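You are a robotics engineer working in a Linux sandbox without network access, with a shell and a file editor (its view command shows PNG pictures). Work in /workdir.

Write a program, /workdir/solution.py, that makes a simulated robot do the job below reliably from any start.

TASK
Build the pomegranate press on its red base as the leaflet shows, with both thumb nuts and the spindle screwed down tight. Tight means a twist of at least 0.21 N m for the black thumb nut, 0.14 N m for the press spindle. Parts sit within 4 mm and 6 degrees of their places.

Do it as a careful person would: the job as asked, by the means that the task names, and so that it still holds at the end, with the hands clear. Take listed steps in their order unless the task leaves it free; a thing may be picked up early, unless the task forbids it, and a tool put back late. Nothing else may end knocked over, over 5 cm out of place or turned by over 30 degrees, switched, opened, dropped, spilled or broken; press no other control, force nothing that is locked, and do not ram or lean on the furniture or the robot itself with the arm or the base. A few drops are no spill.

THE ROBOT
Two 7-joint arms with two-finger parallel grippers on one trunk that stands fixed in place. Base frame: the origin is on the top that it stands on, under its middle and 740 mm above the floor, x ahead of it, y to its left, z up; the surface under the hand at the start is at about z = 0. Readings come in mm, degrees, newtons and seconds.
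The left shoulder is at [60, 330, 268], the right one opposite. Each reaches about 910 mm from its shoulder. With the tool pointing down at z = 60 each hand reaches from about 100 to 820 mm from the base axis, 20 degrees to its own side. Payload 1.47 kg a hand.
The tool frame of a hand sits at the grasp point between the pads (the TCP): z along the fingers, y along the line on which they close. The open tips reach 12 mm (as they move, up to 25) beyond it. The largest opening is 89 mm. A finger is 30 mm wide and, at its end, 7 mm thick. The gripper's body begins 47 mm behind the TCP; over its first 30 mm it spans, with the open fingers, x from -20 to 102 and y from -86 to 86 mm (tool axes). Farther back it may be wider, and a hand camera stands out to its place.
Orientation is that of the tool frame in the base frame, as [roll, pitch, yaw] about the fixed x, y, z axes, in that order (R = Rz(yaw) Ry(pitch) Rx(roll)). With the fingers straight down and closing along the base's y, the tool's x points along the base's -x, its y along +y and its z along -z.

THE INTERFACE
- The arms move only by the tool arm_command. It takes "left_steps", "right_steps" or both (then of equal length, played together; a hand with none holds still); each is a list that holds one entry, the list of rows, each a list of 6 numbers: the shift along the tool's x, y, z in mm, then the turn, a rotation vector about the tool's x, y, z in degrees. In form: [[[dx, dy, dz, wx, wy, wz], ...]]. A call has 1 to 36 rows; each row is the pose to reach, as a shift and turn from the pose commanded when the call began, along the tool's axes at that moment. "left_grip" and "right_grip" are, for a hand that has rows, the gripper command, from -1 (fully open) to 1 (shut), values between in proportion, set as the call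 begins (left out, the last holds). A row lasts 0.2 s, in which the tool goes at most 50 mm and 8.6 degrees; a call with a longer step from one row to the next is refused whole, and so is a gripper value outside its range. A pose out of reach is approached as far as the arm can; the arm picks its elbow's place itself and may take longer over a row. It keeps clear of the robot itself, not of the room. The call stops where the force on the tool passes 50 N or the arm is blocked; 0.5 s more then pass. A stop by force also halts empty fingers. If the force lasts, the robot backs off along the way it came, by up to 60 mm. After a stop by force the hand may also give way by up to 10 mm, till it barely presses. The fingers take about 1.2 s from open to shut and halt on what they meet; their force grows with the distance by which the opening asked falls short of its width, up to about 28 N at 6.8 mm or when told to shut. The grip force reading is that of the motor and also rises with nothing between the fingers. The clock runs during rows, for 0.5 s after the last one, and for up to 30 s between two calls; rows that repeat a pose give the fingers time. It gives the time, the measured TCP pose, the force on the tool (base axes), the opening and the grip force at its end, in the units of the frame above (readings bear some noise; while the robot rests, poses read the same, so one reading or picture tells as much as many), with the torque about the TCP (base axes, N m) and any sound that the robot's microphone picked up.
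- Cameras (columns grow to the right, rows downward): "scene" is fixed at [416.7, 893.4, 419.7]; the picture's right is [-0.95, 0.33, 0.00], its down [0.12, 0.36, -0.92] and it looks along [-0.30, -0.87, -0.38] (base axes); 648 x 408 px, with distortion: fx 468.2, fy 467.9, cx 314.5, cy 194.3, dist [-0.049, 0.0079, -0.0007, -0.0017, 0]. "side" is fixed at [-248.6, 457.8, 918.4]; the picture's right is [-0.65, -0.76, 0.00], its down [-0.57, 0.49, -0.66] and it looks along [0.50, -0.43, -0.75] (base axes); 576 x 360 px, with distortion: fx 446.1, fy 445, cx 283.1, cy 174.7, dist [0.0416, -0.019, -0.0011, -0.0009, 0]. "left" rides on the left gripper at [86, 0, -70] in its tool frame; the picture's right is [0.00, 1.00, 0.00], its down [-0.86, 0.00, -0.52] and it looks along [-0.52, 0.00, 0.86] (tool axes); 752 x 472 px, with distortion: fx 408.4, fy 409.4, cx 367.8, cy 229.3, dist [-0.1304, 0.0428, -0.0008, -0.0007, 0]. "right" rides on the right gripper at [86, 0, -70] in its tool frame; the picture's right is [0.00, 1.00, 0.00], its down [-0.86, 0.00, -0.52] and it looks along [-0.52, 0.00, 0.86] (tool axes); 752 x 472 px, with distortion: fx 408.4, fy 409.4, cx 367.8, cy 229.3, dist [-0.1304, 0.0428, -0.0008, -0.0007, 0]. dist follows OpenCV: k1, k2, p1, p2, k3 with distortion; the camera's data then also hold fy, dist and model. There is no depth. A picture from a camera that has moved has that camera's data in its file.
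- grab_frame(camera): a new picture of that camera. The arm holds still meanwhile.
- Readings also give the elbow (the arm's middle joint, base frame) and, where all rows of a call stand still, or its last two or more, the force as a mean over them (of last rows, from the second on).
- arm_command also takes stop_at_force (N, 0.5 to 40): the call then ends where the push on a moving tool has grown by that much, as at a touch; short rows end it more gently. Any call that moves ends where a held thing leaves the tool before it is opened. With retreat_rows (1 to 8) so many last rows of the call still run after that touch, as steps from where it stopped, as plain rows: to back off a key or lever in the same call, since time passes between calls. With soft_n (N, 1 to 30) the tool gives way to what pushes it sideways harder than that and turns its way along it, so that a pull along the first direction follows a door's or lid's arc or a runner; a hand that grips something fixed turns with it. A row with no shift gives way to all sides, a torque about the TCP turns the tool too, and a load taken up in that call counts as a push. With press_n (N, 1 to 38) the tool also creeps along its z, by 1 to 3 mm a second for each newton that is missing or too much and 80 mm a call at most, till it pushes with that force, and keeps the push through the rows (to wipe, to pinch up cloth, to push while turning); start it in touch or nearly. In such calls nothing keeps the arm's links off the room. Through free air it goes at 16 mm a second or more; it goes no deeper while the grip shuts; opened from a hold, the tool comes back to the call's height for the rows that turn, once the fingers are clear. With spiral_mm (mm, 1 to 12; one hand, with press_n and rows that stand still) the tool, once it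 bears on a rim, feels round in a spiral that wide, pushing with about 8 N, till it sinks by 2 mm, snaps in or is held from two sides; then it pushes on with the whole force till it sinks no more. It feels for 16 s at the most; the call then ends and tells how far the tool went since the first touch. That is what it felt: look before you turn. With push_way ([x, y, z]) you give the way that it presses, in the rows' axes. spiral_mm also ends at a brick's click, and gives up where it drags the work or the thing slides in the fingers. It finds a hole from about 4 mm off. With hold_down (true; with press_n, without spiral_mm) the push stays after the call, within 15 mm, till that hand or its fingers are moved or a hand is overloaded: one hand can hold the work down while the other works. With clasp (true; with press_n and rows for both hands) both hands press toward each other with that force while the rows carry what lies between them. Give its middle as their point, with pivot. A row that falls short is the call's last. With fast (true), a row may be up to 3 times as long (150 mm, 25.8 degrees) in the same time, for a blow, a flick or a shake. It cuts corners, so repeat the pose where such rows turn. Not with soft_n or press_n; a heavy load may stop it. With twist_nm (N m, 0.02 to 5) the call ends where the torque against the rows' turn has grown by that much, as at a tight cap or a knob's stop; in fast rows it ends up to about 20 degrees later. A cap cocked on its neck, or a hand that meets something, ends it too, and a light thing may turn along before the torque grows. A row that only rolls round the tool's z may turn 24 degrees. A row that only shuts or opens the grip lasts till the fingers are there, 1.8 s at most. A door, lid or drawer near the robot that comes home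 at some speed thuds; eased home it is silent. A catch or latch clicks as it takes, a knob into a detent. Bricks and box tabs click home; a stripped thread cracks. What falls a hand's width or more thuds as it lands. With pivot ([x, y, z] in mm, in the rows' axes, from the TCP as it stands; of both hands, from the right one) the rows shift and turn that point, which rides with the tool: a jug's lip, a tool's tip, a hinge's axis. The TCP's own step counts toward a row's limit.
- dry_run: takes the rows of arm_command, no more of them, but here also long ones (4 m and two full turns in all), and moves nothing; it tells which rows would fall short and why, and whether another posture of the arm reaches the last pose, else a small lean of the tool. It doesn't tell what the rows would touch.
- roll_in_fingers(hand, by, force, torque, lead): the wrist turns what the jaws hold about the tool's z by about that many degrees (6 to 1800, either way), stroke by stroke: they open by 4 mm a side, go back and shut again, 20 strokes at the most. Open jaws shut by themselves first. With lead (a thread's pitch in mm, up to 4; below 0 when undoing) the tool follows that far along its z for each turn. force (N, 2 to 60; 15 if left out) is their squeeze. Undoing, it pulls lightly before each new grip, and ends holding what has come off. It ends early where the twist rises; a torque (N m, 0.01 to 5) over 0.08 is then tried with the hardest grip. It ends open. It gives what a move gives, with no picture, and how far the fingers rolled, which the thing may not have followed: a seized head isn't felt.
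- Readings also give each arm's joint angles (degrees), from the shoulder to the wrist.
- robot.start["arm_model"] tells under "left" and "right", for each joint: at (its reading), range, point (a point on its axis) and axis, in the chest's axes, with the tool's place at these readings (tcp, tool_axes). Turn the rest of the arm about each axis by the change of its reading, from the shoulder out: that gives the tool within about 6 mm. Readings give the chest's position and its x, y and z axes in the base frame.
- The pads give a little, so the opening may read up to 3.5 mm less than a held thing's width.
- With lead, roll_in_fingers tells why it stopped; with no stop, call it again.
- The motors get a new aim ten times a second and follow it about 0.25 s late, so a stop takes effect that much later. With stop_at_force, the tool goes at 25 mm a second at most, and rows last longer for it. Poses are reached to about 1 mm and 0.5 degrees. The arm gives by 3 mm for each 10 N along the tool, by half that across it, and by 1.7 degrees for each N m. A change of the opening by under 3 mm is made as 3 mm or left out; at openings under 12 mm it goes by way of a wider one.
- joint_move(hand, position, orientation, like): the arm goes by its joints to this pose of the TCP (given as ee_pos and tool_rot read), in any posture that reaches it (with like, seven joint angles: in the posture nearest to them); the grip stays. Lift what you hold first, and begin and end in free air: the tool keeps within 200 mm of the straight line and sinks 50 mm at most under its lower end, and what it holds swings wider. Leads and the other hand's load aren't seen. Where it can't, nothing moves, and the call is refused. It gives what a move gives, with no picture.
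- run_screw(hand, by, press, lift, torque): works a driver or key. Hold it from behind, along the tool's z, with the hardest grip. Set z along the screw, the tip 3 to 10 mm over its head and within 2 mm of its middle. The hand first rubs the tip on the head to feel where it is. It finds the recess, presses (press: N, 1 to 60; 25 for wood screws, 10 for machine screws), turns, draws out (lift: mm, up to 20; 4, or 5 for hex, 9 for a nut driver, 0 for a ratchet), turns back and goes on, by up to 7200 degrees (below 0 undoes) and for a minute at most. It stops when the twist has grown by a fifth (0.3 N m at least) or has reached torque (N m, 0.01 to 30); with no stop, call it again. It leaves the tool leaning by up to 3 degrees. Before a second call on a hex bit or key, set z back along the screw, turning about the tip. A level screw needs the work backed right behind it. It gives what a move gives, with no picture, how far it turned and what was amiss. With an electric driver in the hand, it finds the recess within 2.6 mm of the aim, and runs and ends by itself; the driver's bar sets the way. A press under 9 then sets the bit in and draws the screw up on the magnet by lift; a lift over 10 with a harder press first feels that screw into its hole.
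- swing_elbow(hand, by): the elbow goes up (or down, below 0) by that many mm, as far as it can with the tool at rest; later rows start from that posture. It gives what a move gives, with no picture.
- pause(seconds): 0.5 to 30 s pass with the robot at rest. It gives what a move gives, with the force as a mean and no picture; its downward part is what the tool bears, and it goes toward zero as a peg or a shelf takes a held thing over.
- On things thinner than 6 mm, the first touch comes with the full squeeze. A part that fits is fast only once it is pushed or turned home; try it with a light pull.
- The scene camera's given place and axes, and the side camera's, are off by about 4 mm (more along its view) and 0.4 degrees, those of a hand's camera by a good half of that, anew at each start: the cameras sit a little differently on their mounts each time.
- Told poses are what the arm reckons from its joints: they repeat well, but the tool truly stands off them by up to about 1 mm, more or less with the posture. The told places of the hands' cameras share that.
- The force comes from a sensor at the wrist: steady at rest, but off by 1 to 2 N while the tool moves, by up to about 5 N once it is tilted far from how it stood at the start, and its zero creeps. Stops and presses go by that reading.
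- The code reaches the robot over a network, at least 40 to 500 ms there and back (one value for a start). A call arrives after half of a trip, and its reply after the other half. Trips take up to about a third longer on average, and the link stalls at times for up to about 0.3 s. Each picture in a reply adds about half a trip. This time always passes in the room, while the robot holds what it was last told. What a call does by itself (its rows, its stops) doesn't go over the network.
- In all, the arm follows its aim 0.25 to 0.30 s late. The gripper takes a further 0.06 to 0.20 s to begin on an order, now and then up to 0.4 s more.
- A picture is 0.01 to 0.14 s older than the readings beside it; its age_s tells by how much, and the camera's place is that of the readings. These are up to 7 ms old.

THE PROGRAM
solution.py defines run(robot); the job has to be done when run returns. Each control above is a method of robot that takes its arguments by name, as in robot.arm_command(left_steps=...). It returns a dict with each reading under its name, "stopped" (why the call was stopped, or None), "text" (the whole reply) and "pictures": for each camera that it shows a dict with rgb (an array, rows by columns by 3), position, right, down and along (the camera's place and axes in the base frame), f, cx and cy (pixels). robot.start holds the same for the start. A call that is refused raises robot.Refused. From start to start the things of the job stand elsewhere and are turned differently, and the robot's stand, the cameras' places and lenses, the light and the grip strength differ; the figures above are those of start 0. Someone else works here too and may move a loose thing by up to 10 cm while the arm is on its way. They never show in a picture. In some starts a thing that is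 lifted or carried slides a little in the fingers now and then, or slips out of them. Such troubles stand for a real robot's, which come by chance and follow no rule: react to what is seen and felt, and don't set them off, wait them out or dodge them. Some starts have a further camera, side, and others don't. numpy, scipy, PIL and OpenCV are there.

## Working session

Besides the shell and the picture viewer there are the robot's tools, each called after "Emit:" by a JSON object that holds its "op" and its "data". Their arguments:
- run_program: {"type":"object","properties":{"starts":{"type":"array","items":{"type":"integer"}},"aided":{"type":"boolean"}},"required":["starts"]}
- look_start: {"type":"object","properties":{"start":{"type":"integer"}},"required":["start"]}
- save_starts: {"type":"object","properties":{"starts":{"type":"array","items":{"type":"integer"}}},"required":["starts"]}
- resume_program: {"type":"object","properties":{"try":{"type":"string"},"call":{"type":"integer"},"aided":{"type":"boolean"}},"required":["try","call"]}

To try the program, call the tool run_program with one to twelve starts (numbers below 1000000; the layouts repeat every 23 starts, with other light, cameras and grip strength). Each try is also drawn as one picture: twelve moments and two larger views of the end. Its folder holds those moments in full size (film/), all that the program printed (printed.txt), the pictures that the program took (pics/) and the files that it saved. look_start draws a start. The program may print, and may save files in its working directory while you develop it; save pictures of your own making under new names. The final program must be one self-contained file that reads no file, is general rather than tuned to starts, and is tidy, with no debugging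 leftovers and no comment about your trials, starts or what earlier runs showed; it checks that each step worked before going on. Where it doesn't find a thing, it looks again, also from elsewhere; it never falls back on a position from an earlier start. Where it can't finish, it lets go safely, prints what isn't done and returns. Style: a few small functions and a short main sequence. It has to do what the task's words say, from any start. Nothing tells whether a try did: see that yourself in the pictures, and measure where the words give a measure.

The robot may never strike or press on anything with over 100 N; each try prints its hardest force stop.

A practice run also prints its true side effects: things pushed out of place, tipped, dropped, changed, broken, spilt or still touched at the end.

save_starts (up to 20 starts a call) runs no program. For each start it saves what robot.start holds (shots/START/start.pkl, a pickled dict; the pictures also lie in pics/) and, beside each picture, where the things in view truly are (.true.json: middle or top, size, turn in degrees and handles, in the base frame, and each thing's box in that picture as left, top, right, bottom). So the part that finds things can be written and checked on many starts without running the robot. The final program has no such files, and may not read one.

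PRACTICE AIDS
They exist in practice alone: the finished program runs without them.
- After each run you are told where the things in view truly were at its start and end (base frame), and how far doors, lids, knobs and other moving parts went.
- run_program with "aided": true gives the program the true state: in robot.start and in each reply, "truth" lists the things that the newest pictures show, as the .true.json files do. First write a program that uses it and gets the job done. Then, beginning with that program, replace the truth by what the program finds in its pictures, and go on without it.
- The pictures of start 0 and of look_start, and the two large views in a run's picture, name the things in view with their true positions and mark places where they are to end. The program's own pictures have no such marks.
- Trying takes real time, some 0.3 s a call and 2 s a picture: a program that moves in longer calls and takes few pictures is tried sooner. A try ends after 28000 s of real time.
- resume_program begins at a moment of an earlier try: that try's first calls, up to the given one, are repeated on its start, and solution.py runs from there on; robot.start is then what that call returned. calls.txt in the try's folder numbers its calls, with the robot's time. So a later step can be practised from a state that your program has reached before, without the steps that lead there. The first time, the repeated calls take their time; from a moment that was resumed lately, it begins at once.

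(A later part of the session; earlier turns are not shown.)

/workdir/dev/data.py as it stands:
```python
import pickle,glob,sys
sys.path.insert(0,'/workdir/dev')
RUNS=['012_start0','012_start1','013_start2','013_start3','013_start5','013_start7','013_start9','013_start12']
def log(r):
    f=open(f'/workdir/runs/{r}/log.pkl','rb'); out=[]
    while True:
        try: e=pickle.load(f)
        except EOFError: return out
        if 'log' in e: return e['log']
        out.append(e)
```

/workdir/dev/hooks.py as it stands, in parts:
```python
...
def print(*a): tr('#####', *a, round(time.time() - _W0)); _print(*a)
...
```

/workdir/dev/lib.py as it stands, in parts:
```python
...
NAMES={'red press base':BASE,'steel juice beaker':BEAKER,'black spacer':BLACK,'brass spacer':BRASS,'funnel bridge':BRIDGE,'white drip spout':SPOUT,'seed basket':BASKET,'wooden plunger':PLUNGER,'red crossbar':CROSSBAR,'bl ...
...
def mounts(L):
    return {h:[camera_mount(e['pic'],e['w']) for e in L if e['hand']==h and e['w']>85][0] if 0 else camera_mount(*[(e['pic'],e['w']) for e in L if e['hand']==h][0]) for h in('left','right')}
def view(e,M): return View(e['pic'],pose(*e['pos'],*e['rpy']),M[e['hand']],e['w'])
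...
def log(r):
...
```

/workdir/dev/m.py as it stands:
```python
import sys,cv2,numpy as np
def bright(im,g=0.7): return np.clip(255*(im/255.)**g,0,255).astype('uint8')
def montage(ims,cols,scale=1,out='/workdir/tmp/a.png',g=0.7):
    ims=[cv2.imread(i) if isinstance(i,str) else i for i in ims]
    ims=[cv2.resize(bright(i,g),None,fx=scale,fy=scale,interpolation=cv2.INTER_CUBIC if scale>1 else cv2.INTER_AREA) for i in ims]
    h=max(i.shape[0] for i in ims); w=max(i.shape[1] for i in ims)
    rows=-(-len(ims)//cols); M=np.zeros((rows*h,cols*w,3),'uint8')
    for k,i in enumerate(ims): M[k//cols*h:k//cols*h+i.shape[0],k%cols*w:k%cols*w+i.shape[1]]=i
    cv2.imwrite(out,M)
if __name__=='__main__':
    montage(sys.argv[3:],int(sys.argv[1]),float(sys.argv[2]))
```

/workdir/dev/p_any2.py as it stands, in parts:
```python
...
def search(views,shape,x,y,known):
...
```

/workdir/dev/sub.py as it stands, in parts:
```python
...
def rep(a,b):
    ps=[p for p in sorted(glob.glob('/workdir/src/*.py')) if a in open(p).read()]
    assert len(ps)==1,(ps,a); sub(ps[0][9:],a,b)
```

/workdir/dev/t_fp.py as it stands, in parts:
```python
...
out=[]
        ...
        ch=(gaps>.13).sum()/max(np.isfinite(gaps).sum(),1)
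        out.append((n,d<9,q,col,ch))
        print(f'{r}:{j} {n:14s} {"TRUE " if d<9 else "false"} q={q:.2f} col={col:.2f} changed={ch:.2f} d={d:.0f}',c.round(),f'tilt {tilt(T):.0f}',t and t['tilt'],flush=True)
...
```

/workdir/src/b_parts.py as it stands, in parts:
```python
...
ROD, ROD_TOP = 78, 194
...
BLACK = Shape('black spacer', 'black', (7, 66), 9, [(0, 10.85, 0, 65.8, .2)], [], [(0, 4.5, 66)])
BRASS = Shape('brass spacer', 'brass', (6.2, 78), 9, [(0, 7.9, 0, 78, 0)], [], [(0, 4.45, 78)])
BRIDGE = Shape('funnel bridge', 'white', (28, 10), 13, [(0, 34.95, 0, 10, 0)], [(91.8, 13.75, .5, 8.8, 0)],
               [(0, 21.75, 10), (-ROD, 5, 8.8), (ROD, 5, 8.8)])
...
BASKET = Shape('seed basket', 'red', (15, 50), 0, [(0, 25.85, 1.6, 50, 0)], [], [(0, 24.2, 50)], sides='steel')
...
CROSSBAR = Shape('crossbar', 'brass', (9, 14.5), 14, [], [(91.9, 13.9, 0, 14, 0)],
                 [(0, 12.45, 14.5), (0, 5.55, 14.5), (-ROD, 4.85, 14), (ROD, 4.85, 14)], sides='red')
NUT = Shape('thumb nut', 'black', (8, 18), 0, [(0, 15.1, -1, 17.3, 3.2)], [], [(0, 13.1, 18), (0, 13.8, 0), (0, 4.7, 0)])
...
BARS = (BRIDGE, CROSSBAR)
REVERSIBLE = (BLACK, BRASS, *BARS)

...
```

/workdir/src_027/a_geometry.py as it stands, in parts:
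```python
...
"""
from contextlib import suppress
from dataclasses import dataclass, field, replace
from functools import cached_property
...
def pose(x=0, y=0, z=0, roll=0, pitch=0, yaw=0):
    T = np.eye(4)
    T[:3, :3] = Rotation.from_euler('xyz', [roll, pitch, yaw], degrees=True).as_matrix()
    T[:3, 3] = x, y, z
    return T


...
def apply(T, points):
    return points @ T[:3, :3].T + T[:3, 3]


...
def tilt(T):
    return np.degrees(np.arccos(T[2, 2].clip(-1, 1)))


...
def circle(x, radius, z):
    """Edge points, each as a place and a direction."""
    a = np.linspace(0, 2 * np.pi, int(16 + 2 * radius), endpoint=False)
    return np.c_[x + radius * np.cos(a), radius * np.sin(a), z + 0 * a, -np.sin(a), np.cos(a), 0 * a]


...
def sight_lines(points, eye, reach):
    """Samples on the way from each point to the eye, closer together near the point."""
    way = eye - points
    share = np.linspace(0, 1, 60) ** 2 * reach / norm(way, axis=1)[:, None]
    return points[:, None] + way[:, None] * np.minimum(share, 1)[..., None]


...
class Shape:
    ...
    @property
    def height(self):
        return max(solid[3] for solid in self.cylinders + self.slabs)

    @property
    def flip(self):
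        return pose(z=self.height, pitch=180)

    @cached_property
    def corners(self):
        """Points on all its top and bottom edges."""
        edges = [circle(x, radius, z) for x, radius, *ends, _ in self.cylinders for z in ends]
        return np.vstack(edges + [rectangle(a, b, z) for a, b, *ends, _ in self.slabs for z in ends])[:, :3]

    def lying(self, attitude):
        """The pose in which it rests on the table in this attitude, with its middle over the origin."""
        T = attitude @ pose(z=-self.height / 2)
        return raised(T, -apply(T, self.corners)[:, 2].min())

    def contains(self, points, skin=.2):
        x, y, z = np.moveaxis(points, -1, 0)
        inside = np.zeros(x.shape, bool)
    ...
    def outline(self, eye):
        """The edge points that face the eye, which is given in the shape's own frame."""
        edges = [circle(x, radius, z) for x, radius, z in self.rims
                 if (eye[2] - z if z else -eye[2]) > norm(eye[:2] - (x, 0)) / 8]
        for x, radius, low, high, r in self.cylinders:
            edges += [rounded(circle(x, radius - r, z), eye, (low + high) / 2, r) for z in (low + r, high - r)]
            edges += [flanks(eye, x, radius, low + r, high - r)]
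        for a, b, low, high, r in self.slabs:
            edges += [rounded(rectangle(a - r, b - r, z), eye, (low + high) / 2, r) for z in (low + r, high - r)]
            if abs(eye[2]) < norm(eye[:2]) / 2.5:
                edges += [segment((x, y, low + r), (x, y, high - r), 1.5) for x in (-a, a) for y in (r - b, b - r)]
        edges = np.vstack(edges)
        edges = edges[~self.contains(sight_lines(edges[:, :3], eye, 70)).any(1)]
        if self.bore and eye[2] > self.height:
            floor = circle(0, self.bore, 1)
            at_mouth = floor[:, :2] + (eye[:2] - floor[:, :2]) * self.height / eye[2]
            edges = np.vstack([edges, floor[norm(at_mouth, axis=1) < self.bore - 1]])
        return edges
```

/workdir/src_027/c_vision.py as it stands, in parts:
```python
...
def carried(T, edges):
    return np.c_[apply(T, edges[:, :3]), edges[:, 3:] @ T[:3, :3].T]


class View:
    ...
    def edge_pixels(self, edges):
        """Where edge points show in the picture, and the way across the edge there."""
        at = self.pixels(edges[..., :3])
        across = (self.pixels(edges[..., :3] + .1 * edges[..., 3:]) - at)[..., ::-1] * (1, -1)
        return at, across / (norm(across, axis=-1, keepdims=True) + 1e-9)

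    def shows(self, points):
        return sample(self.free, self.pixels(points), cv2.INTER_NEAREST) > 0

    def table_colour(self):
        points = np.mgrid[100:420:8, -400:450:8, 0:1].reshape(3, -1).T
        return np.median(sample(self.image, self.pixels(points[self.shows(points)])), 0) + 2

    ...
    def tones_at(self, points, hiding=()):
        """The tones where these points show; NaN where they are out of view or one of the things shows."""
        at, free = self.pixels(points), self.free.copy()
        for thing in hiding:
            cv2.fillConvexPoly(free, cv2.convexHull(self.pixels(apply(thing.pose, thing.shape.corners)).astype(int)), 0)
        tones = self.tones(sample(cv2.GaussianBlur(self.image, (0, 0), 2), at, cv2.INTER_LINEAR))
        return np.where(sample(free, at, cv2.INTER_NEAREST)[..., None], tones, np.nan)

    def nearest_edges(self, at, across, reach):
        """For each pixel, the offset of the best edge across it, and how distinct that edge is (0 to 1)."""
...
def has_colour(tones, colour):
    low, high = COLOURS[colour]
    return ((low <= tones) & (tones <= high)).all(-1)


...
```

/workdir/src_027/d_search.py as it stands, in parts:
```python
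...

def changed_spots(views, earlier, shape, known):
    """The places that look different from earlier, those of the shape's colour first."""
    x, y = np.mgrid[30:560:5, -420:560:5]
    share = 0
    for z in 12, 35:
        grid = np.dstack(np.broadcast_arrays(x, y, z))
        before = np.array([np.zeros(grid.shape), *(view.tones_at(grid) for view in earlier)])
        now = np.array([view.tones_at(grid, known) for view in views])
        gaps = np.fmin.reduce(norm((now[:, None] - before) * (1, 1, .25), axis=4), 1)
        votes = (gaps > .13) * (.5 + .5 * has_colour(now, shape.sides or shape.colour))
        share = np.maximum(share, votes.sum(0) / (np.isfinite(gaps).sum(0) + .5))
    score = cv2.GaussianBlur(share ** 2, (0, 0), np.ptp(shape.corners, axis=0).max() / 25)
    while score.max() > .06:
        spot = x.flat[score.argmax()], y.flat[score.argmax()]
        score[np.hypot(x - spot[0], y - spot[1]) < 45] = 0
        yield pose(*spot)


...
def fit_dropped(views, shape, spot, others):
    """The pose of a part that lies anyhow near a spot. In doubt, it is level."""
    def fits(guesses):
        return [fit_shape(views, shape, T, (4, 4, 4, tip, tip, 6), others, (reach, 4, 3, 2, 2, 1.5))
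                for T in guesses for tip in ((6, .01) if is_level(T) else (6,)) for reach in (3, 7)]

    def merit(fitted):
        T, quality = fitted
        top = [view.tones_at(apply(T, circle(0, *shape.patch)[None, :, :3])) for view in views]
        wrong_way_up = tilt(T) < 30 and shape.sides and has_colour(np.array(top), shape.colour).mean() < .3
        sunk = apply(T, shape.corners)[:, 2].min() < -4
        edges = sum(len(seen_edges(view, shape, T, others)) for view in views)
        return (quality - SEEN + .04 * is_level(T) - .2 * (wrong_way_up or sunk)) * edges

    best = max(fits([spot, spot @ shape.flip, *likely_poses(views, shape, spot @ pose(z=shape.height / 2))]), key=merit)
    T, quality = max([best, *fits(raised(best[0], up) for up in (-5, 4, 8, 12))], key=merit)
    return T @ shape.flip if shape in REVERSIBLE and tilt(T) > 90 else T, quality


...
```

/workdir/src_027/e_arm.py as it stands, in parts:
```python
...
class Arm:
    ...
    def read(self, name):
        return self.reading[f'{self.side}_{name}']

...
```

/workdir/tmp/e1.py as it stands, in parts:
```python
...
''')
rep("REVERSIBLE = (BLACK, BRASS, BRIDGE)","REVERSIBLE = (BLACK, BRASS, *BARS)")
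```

View /workdir/tmp/a.png

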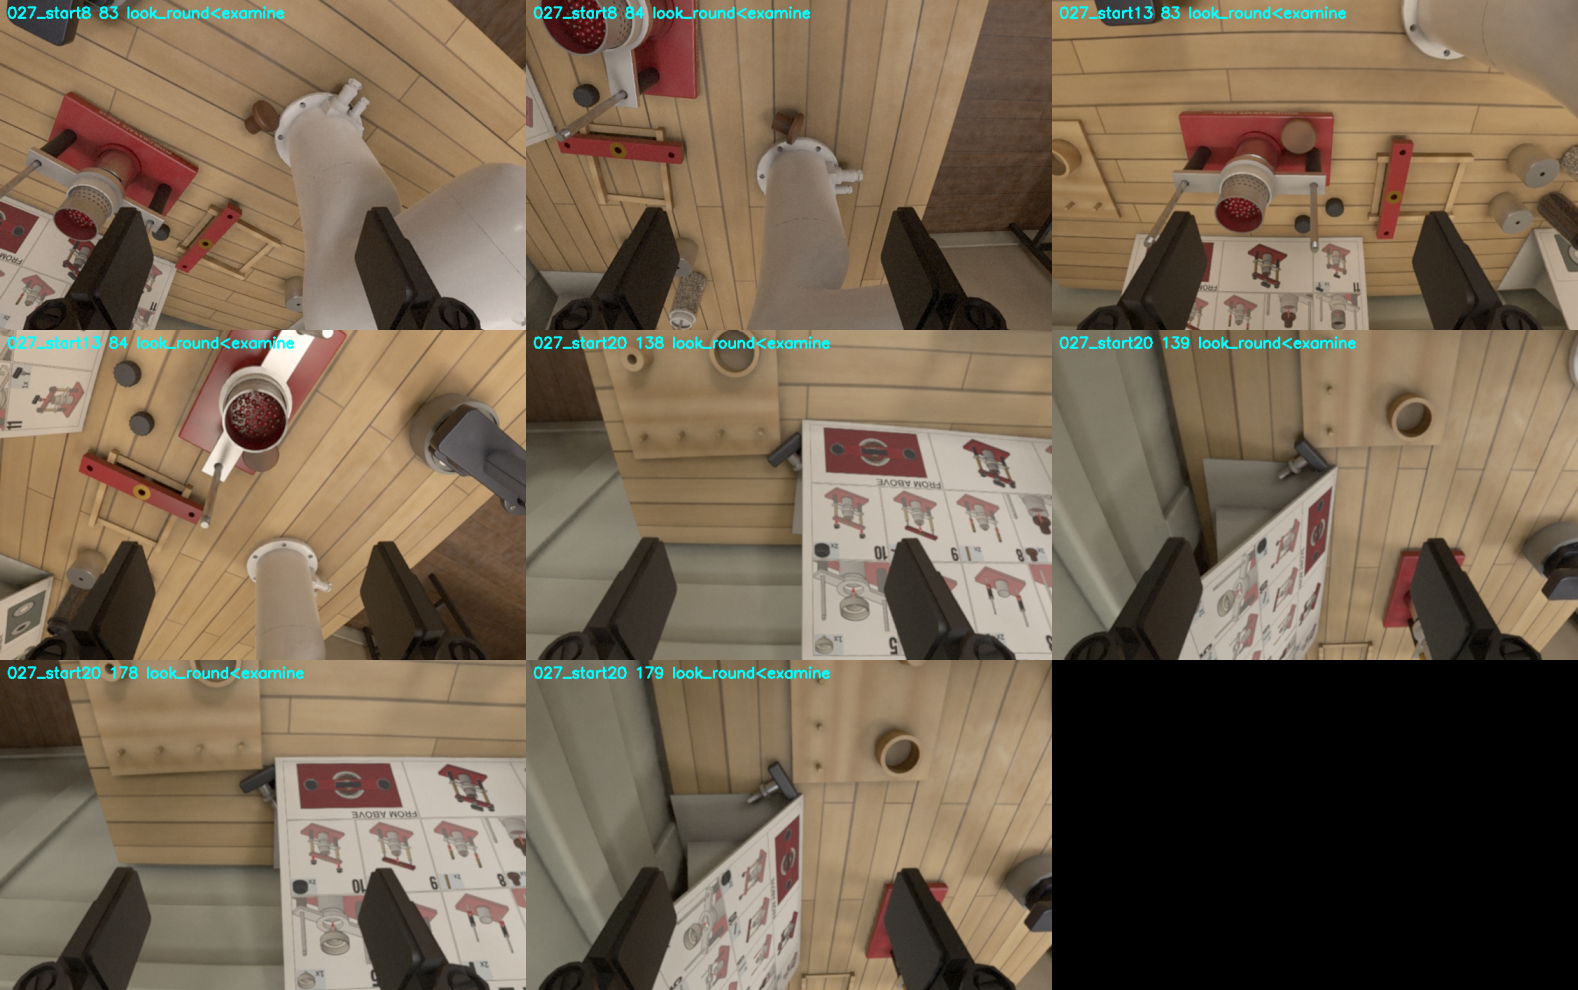

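```bash
cd /workdir; cat dev/sub.py; cat > tmp/ed1.py <<'E'
from sub import sub, rep
import re
def R(f, a, b):
    p = f'/workdir/src/{f}.py'; s = open(p).read(); assert s.count(a) == 1, (f, a, s.count(a)); open(p, 'w').write(s.replace(a, b))

# ---- shapes
R('a_geometry', "from contextlib import suppress\n", "from collections import Counter\nfrom contextlib import suppress\n")
R('a_geometry', '''    def lying(self, attitude):''', '''    @cached_property
    def box(self):
        """The low and high ends of its x, y and z."""
        return np.column_stack([self.corners.min(0), self.corners.max(0)]).reshape(1, 6)

    def lying(self, attitude):''')
R('a_geometry', '''        edges = edges[~self.contains(sight_lines(edges[:, :3], eye, 70)).any(1)]
        if self.bore and eye[2] > self.height:
            floor = circle(0, self.bore, 1)
            at_mouth = floor[:, :2] + (eye[:2] - floor[:, :2]) * self.height / eye[2]
            edges = np.vstack([edges, floor[norm(at_mouth, axis=1) < self.bore - 1]])
        return edges
''', '''        return np.vstack([edges[~self.contains(sight_lines(edges[:, :3], eye, 70)).any(1)], self.floor(eye)])

    def floor(self, eye):
        """The edge points of a cup's floor that show through its mouth."""
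        edges = circle(0, self.bore, 1)
        at_mouth = edges[:, :2] + (eye[:2] - edges[:, :2]) * self.height / max(eye[2], self.height)
        return edges[(norm(at_mouth, axis=1) < self.bore - 1) & (eye[2] > self.height)]
''') if 0 else None
E
grep -n "class Shape" src/*.py; grep -n "def lying" src/*.py; grep -n "def fit_dropped" src/*.py; grep -n "class Bench" src/*.py;  grep -n "def any_grasps" src/*.py
```

```text
import glob
def sub(p,a,b):
    p='/workdir/'+p; s=open(p).read(); assert s.count(a)==1,(p,a,s.count(a)); open(p,'w').write(s.replace(a,b))
def rep(a,b):
    ps=[p for p in sorted(glob.glob('/workdir/src/*.py')) if a in open(p).read()]
    assert len(ps)==1,(ps,a); sub(ps[0][9:],a,b)
src/a_geometry.py:131:class Shape:
src/a_geometry.py:156:    def lying(self, attitude):
src/d_search.py:117:def fit_dropped(views, shape, spot, others):
src/f_bench.py:13:class Bench:
src/g_job.py:59:def any_grasps(step):
```

```bash
cd /workdir; cat > tmp/ed1.py <<'E'
from sub import sub, rep
rep("from contextlib import suppress\n", "from collections import Counter\nfrom contextlib import suppress\n")
rep('''    def lying(self, attitude):''', '''    @cached_property
    def box(self):
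        """The low and high ends of its x, y and z."""
        return np.column_stack([self.corners.min(0), self.corners.max(0)]).reshape(1, 6)

    def lying(self, attitude):''')
rep('''        edges = edges[~self.contains(sight_lines(edges[:, :3], eye, 70)).any(1)]
        if self.bore and eye[2] > self.height:
            floor = circle(0, self.bore, 1)
            at_mouth = floor[:, :2] + (eye[:2] - floor[:, :2]) * self.height / eye[2]
            edges = np.vstack([edges, floor[norm(at_mouth, axis=1) < self.bore - 1]])
        return edges
''', '''        edges = edges[~self.contains(sight_lines(edges[:, :3], eye, 70)).any(1)]
        return np.vstack([edges, self.floor(eye)]) if self.bore else edges

    def floor(self, eye):
        """The edge points of a cup's floor that show through its mouth."""
        edges = circle(0, self.bore, 1)
        at_mouth = edges[:, :2] + (eye[:2] - edges[:, :2]) * self.height / max(eye[2], self.height)
        return edges[(norm(at_mouth, axis=1) < self.bore - 1) & (eye[2] > self.height)]
''')
rep('''                 [(0, 12.45, 14.5), (0, 5.55, 14.5), (-ROD, 4.85, 14), (ROD, 4.85, 14)], sides='red')''',
    '''                 [(0, 12.45, 14.5), (0, 5.55, 14.5), *product((-ROD, ROD), [4.85], (0, 14))], sides='red')''')
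rep("REVERSIBLE = (BLACK, BRASS, *BARS)", "REVERSIBLE = (BLACK, BRASS, BRIDGE)")
rep('''def changed_spots(views, earlier, shape, known):
    """The places that look different from earlier, those of the shape's colour first."""
    x, y = np.mgrid[30:560:5, -420:560:5]
    share = 0
    for z in 12, 35:
        grid = np.dstack(np.broadcast_arrays(x, y, z))
        before = np.array([np.zeros(grid.shape), *(view.tones_at(grid) for view in earlier)])
        now = np.array([view.tones_at(grid, known) for view in views])
        gaps = np.fmin.reduce(norm((now[:, None] - before) * (1, 1, .25), axis=4), 1)
        votes = (gaps > .13) * (.5 + .5 * has_colour(now, shape.sides or shape.colour))
        share = np.maximum(share, votes.sum(0) / (np.isfinite(gaps).sum(0) + .5))
''', '''def novelty(views, earlier, shape, grid, known):
    """For each point of a grid, how surely it shows something new, of the shape's colour at best (0 to 1)."""
    before = np.array([np.zeros(grid.shape), *(view.tones_at(grid) for view in earlier)])
    now = np.array([view.tones_at(grid, known) for view in views])
    gaps = np.fmin.reduce(norm((now[:, None] - before) * (1, 1, .25), axis=4), 1)
    votes = (gaps > .13) * (.5 + .5 * has_colour(now, shape.sides or shape.colour))
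    return votes.sum(0) / (np.isfinite(gaps).sum(0) + .5)


def changed_spots(views, earlier, shape, known):
    """The places that look different from earlier, those of the shape's colour first."""
    x, y = np.mgrid[30:560:5, -420:560:5]
    share = np.max([novelty(views, earlier, shape, np.dstack([x, y, z + 0 * x]), known) for z in (12, 35)], 0)
''')
rep('''def fit_dropped(views, shape, spot, others):''', '''def looks_like_top(view, shape, T):
    """Above 0 if a part's top shows where it would at pose T, below 0 if something else does."""
    eye = apply(inv(T), view.eye)
    if shape.bore and len(shape.floor(eye)) > 15:
        offset, strength = view.nearest_edges(*view.edge_pixels(carried(T, shape.floor(eye))), 3)
        return np.mean(strength * (abs(offset) < 2)) - .4
    if not shape.bore and eye[2] > norm(eye[:2]) / 2:
        return has_colour(view.tones_at(apply(T, circle(0, *shape.patch)[None, :, :3])), shape.colour).mean() - .25
    return 0


def fit_dropped(views, shape, spot, others):''')
rep('''        top = [view.tones_at(apply(T, circle(0, *shape.patch)[None, :, :3])) for view in views]
        wrong_way_up = tilt(T) < 30 and shape.sides and has_colour(np.array(top), shape.colour).mean() < .3
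''', '')
rep("- .2 * (wrong_way_up or sunk)) * edges", "- .2 * sunk) * edges")
rep('''    return T @ shape.flip if shape in REVERSIBLE and tilt(T) > 90 else T, quality
''', '''    if shape.sides and sum(looks_like_top(v, shape, T @ shape.flip) - looks_like_top(v, shape, T) for v in views) > .15:
        return max(fits([T @ shape.flip]), key=merit)
    return T @ shape.flip if shape in REVERSIBLE and tilt(T) > 90 else T, quality
''')
E
PYTHONPATH=dev python3 tmp/ed1.py; cd dev; cat > t_top.py <<'E'
from lib import *
for r in sys.argv[1:]:
    L=log(r); M=mounts(L); W={h:view(next(e for e in L if e['hand']==h),M).table_colour() for h in M}; out={}
    for k,e in enumerate(L):
        if not e['truth'] or e['pos'][2]<285 or e['w']<80: continue
        for t in e['truth']:
            sh=NAMES.get(t['name'])
            if sh not in (CROSSBAR,BASKET) or 10<t['tilt']<170: continue
            v=view(e,M); v.wood=W[e['hand']]; T=pose(*t['centre'][:2],t['centre'][2]-sh.height/2,yaw=t['yaw'])
            if norm(v.eye[:2]-T[:2,3])>170 or t['centre'][2]>30 or not v.shows(apply(T,circle(0,*sh.patch)[:,:3])).all(): continue
            out.setdefault((sh.name[:5],t['tilt']>90),[]).append(round(float(looks_like_top(v,sh,T)),2))
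    print(r,{k:v[:9] for k,v in out.items()},flush=True)
E
python3 t_top.py $(cd ../runs; ls -d 027* 025*)
sed -i 's/^        out.append((n,d<9,q,col,ch))/        ch=novelty(vs,first,sh,P,[]).mean()/' t_fp.py; python3 t_fp.py $(cd ../runs; ls -d 027* 026* 025* 2>/dev/null) > ../tmp/fp.txt
python3 - <<'E'
import re
rows=[]
for l in open('/workdir/tmp/fp.txt'):
    m=re.search(r'(TRUE |false) q=(\S+) col=(\S+) changed=(\S+)',l); rows.append((m[1],float(m[2]),float(m[4]),l.strip()[:110]))
f=lambda q,c:q+.4*(c-.45)
print('TRUE lowest'); [print(round(f(q,c),2),l) for t,q,c,l in sorted(rows,key=lambda r:f(r[1],r[2])) if t=='TRUE ' and f(q,c)<.68]
print('false highest'); [print(round(f(q,c),2),l) for t,q,c,l in sorted(rows,key=lambda r:-f(r[1],r[2])) if t!='TRUE ' and f(q,c)>.44]
E
```

```text
025_start0 {('seed ', False): [0.71, 0.47], ('cross', False): [0.75, 0.75, 0.37, 0.75, 0.75]}
025_start10 {('seed ', False): [0.75, 0.75], ('cross', False): [-0.25]}
025_start11 {('cross', False): [0.75, 0.75, 0.25, 0.31], ('seed ', False): [0.58]}
025_start13 {('cross', False): [0.75, 0.4, 0.75, 0.75, 0.75], ('seed ', False): [0.58]}
025_start15 {('cross', False): [0.75, 0.75, 0.75, 0.75], ('seed ', False): [0.71, 0.73, 0.75, 0.75]}
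025_start17 {('cross', False): [0.75, 0.75, 0.75], ('seed ', False): [0.49]}
025_start2 {('cross', False): [0.75]}
025_start20 {('cross', False): [0.75, 0.75, 0.75, 0.75, 0.75], ('seed ', False): [0.75]}
025_start22 {('cross', False): [0.75, 0.07, 0.75], ('seed ', False): [0.6]}
025_start4 {('cross', False): [0.75], ('seed ', False): [0.45]}
025_start6 {('cross', False): [0.75, 0.75, 0.75], ('seed ', False): [0.64, 0.75, 0.75]}
025_start8 {('cross', False): [0.75, 0.75], ('seed ', False): [0.55]}
027_start1 {('cross', False): [0.75, 0.75, 0.75, 0.75, 0.75, 0.75, 0.75, 0.75, 0.75], ('seed ', False): [0.75, 0.75, 0.75, 0.75, 0.75, 0.75, 0.75, 0.75]}
027_start10 {('seed ', False): [0.75, 0.75, 0.75, 0.75, 0.68, 0.75, 0.75, 0.75, 0.75], ('cross', False): [-0.25, -0.07, 0.75, 0.54, -0.04, 0.75, -0.13, 0.75, -0.04]}
027_start11 {('cross', False): [0.75, 0.75, 0.75, 0.75, 0.75, 0.75], ('seed ', False): [0.55, 0.71, 0.75, 0.75, 0.73, 0.75, 0.55, 0.75, 0.75], ('cross', True): [-0.25, -0.25, -0.25, -0.25]}
027_start12 {('seed ', False): [0.75, 0.75], ('cross', False): [0.75, 0.75, 0.75]}
027_start13 {('cross', False): [0.75, 0.37, 0.75, 0.4, 0.75, 0.43, 0.66, 0.75, 0.75], ('seed ', False): [0.6, 0.32, 0.4, 0.47, 0.66]}
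027_start18 {('seed ', False): [0.75, 0.71, 0.75, 0.71, 0.71, 0.66], ('cross', False): [0.75, 0.75, 0.75, 0.75, 0.75, 0.75, 0.75, 0.75, 0.75]}
027_start20 {('cross', False): [0.75, 0.75], ('seed ', False): [0.71, 0.6, 0.55, 0.68, 0.58]}
027_start3 {('seed ', False): [0.75, 0.68, 0.75, 0.73, 0.68, 0.75, 0.75, 0.73], ('cross', False): [0.75, 0.75, 0.75, 0.75, 0.75, 0.75, 0.75, 0.75, 0.75]}
027_start4 {('cross', False): [0.75, 0.75]}
027_start6 {('cross', False): [0.75, 0.75], ('seed ', False): [0.6, 0.75, 0.75, 0.75, 0.75, 0.75, 0.75], ('cross', True): [-0.25, -0.25, -0.25, -0.25, -0.25, -0.25, -0.25, -0.25, -0.25]}
027_start7 {('cross', False): [0.37, 0.4, 0.07, 0.75, -0.25, 0.75, -0.25, 0.51, -0.25], ('seed ', False): [0.47]}
027_start8 {('cross', False): [0.75, 0.75, 0.75, 0.75, 0.75, 0.75, 0.75, 0.75, 0.75]}
TRUE lowest
0.32 027_start20:138 spindle        TRUE  q=0.39 col=0.46 changed=0.27 d=3 [ 466. -162.   11.] tilt 84 85
0.39 027_start20:178 spindle        TRUE  q=0.37 col=0.48 changed=0.50 d=3 [ 491. -175.    8.] tilt 90 92
0.56 027_start10:38 juice beaker   TRUE  q=0.45 col=0.81 changed=0.73 d=2 [ 24. -79.  24.] tilt 180 180
0.61 026_start5:42 thumb nut      TRUE  q=0.51 col=0.63 changed=0.70 d=2 [280. -76.  14.] tilt 90 90
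0.61 027_start10:18 juice beaker   TRUE  q=0.50 col=0.80 changed=0.73 d=2 [ 23. -79.  24.] tilt 178 180
0.62 026_start5:126 juice beaker   TRUE  q=0.50 col=0.85 changed=0.75 d=1 [ 126. -142.   25.] tilt 0 0
0.64 026_start5:72 thumb nut      TRUE  q=0.54 col=0.65 changed=0.71 d=1 [240. -81.  15.] tilt 90 90
0.64 026_start5:207 brass spacer   TRUE  q=0.48 col=1.00 changed=0.86 d=6 [ 407. -209.   10.] tilt 90 90
0.65 026_start2:38 juice beaker   TRUE  q=0.69 col=0.84 changed=0.34 d=1 [  51. -232.   26.] tilt 0 0
0.66 027_start8:83 plunger        TRUE  q=0.64 col=0.14 changed=0.49 d=2 [ 78. 242.  19.] tilt 111 110
0.67 026_start5:106 thumb nut      TRUE  q=0.57 col=0.61 changed=0.69 d=1 [199. -80.  14.] tilt 90 90
0.67 027_start7:174 spindle        TRUE  q=0.60 col=0.49 changed=0.62 d=1 [ 248. -109.   10.] tilt 90 94
0.68 027_start20:57 seed basket    TRUE  q=0.67 col=0.83 changed=0.47 d=2 [130.  15.  24.] tilt 0 0
false highest
0.67 027_start20:159 spindle        false q=0.61 col=0.88 changed=0.60 d=77 [ 533. -159.   52.] tilt 27 85
0.66 026_start9:165 brass spacer   false q=0.52 col=0.94 changed=0.80 d=12 [ 390. -313.    4.] tilt 90 90
0.6 027_start1:86 plunger        false q=0.59 col=0.20 changed=0.47 d=325 [212. 205.  34.] tilt 105 0
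0.54 027_start1:161 plunger        false q=0.51 col=0.53 changed=0.52 d=398 [301. 162.  38.] tilt 84 0
0.52 027_start1:264 plunger        false q=0.60 col=0.16 changed=0.26 d=517 [ 326. -228.   23.] tilt 168 0
0.52 027_start1:246 plunger        false q=0.49 col=0.42 changed=0.52 d=405 [301. 194.  33.] tilt 84 0
0.51 027_start1:116 plunger        false q=0.61 col=0.18 changed=0.21 d=520 [ 326. -233.   31.] tilt 165 0
0.5 027_start1:67 plunger        false q=0.46 col=0.56 changed=0.55 d=403 [301. 185.  32.] tilt 84 0
0.5 027_start1:210 plunger        false q=0.45 col=0.61 changed=0.57 d=406 [299. 203.  40.] tilt 118 0
0.49 026_start2:95 black spacer   false q=0.43 col=0.54 changed=0.61 d=256 [271. 174.  47.] tilt 26 180
0.48 027_start8:267 plunger        false q=0.48 col=0.17 changed=0.46 d=218 [224.  83.  43.] tilt 28 110
0.48 027_start1:229 plunger        false q=0.52 col=0.12 changed=0.34 d=300 [208.  33.  19.] tilt 106 0
0.47 026_start0:82 black spacer   false q=0.45 col=0.58 changed=0.51 d=276 [358. 173.  35.] tilt 22 180
0.46 027_start1:280 plunger        false q=0.49 col=0.41 changed=0.38 d=562 [464. -24.  29.] tilt 104 0
0.45 026_start0:97 black spacer   false q=0.48 col=0.62 changed=0.38 d=290 [358. 188.  35.] tilt 24 180
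0.45 027_start20:144 spindle        false q=0.50 col=0.00 changed=0.32 d=318 [286.  96.  64.] tilt 6 85
0.44 027_start1:261 plunger        false q=0.43 col=0.52 changed=0.48 d=401 [295. 194.  51.] tilt 95 0
```

```bash
cd /workdir; cat > tmp/ed2.py <<'E'
from sub import sub, rep
rep('''        return has_colour(view.tones_at(apply(T, circle(0, *shape.patch)[None, :, :3])), shape.colour).mean() - .25
''', '''        tones = view.tones_at(apply(T, circle(0, *shape.patch)[None, :, :3]))
        return has_colour(tones, shape.colour).mean() - has_colour(tones, shape.sides).mean() / 2 - .03
''')
E
PYTHONPATH=dev python3 tmp/ed2.py; cd dev; python3 t_top.py 027_start{10,11,6,7,13} 025_start{11,22}
```

```text
027_start10 {('seed ', False): [0.97, 0.97, 0.97, 0.97, 0.9, 0.97, 0.97, 0.97, 0.97], ('cross', False): [-0.03, 0.15, 0.97, 0.76, 0.18, 0.97, 0.09, 0.97, 0.18]}
027_start11 {('cross', False): [0.97, 0.97, 0.97, 0.97, 0.97, 0.97], ('seed ', False): [0.74, 0.93, 0.97, 0.97, 0.95, 0.97, 0.73, 0.97, 0.97], ('cross', True): [-0.53, -0.53, -0.53, -0.53]}
027_start6 {('cross', False): [0.97, 0.97], ('seed ', False): [0.82, 0.97, 0.97, 0.97, 0.97, 0.97, 0.97], ('cross', True): [-0.53, -0.53, -0.53, -0.53, -0.53, -0.53, -0.53, -0.53, -0.53]}
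027_start7 {('cross', False): [0.59, 0.62, 0.29, 0.97, -0.03, 0.97, -0.03, 0.73, -0.03], ('seed ', False): [0.69]}
027_start13 {('cross', False): [0.97, 0.59, 0.97, 0.62, 0.97, 0.65, 0.88, 0.97, 0.97], ('seed ', False): [0.82, 0.54, 0.61, 0.69, 0.88]}
025_start11 {('cross', False): [0.97, 0.97, 0.47, 0.53], ('seed ', False): [0.75]}
025_start22 {('cross', False): [0.97, 0.29, 0.97], ('seed ', False): [0.81]}
```

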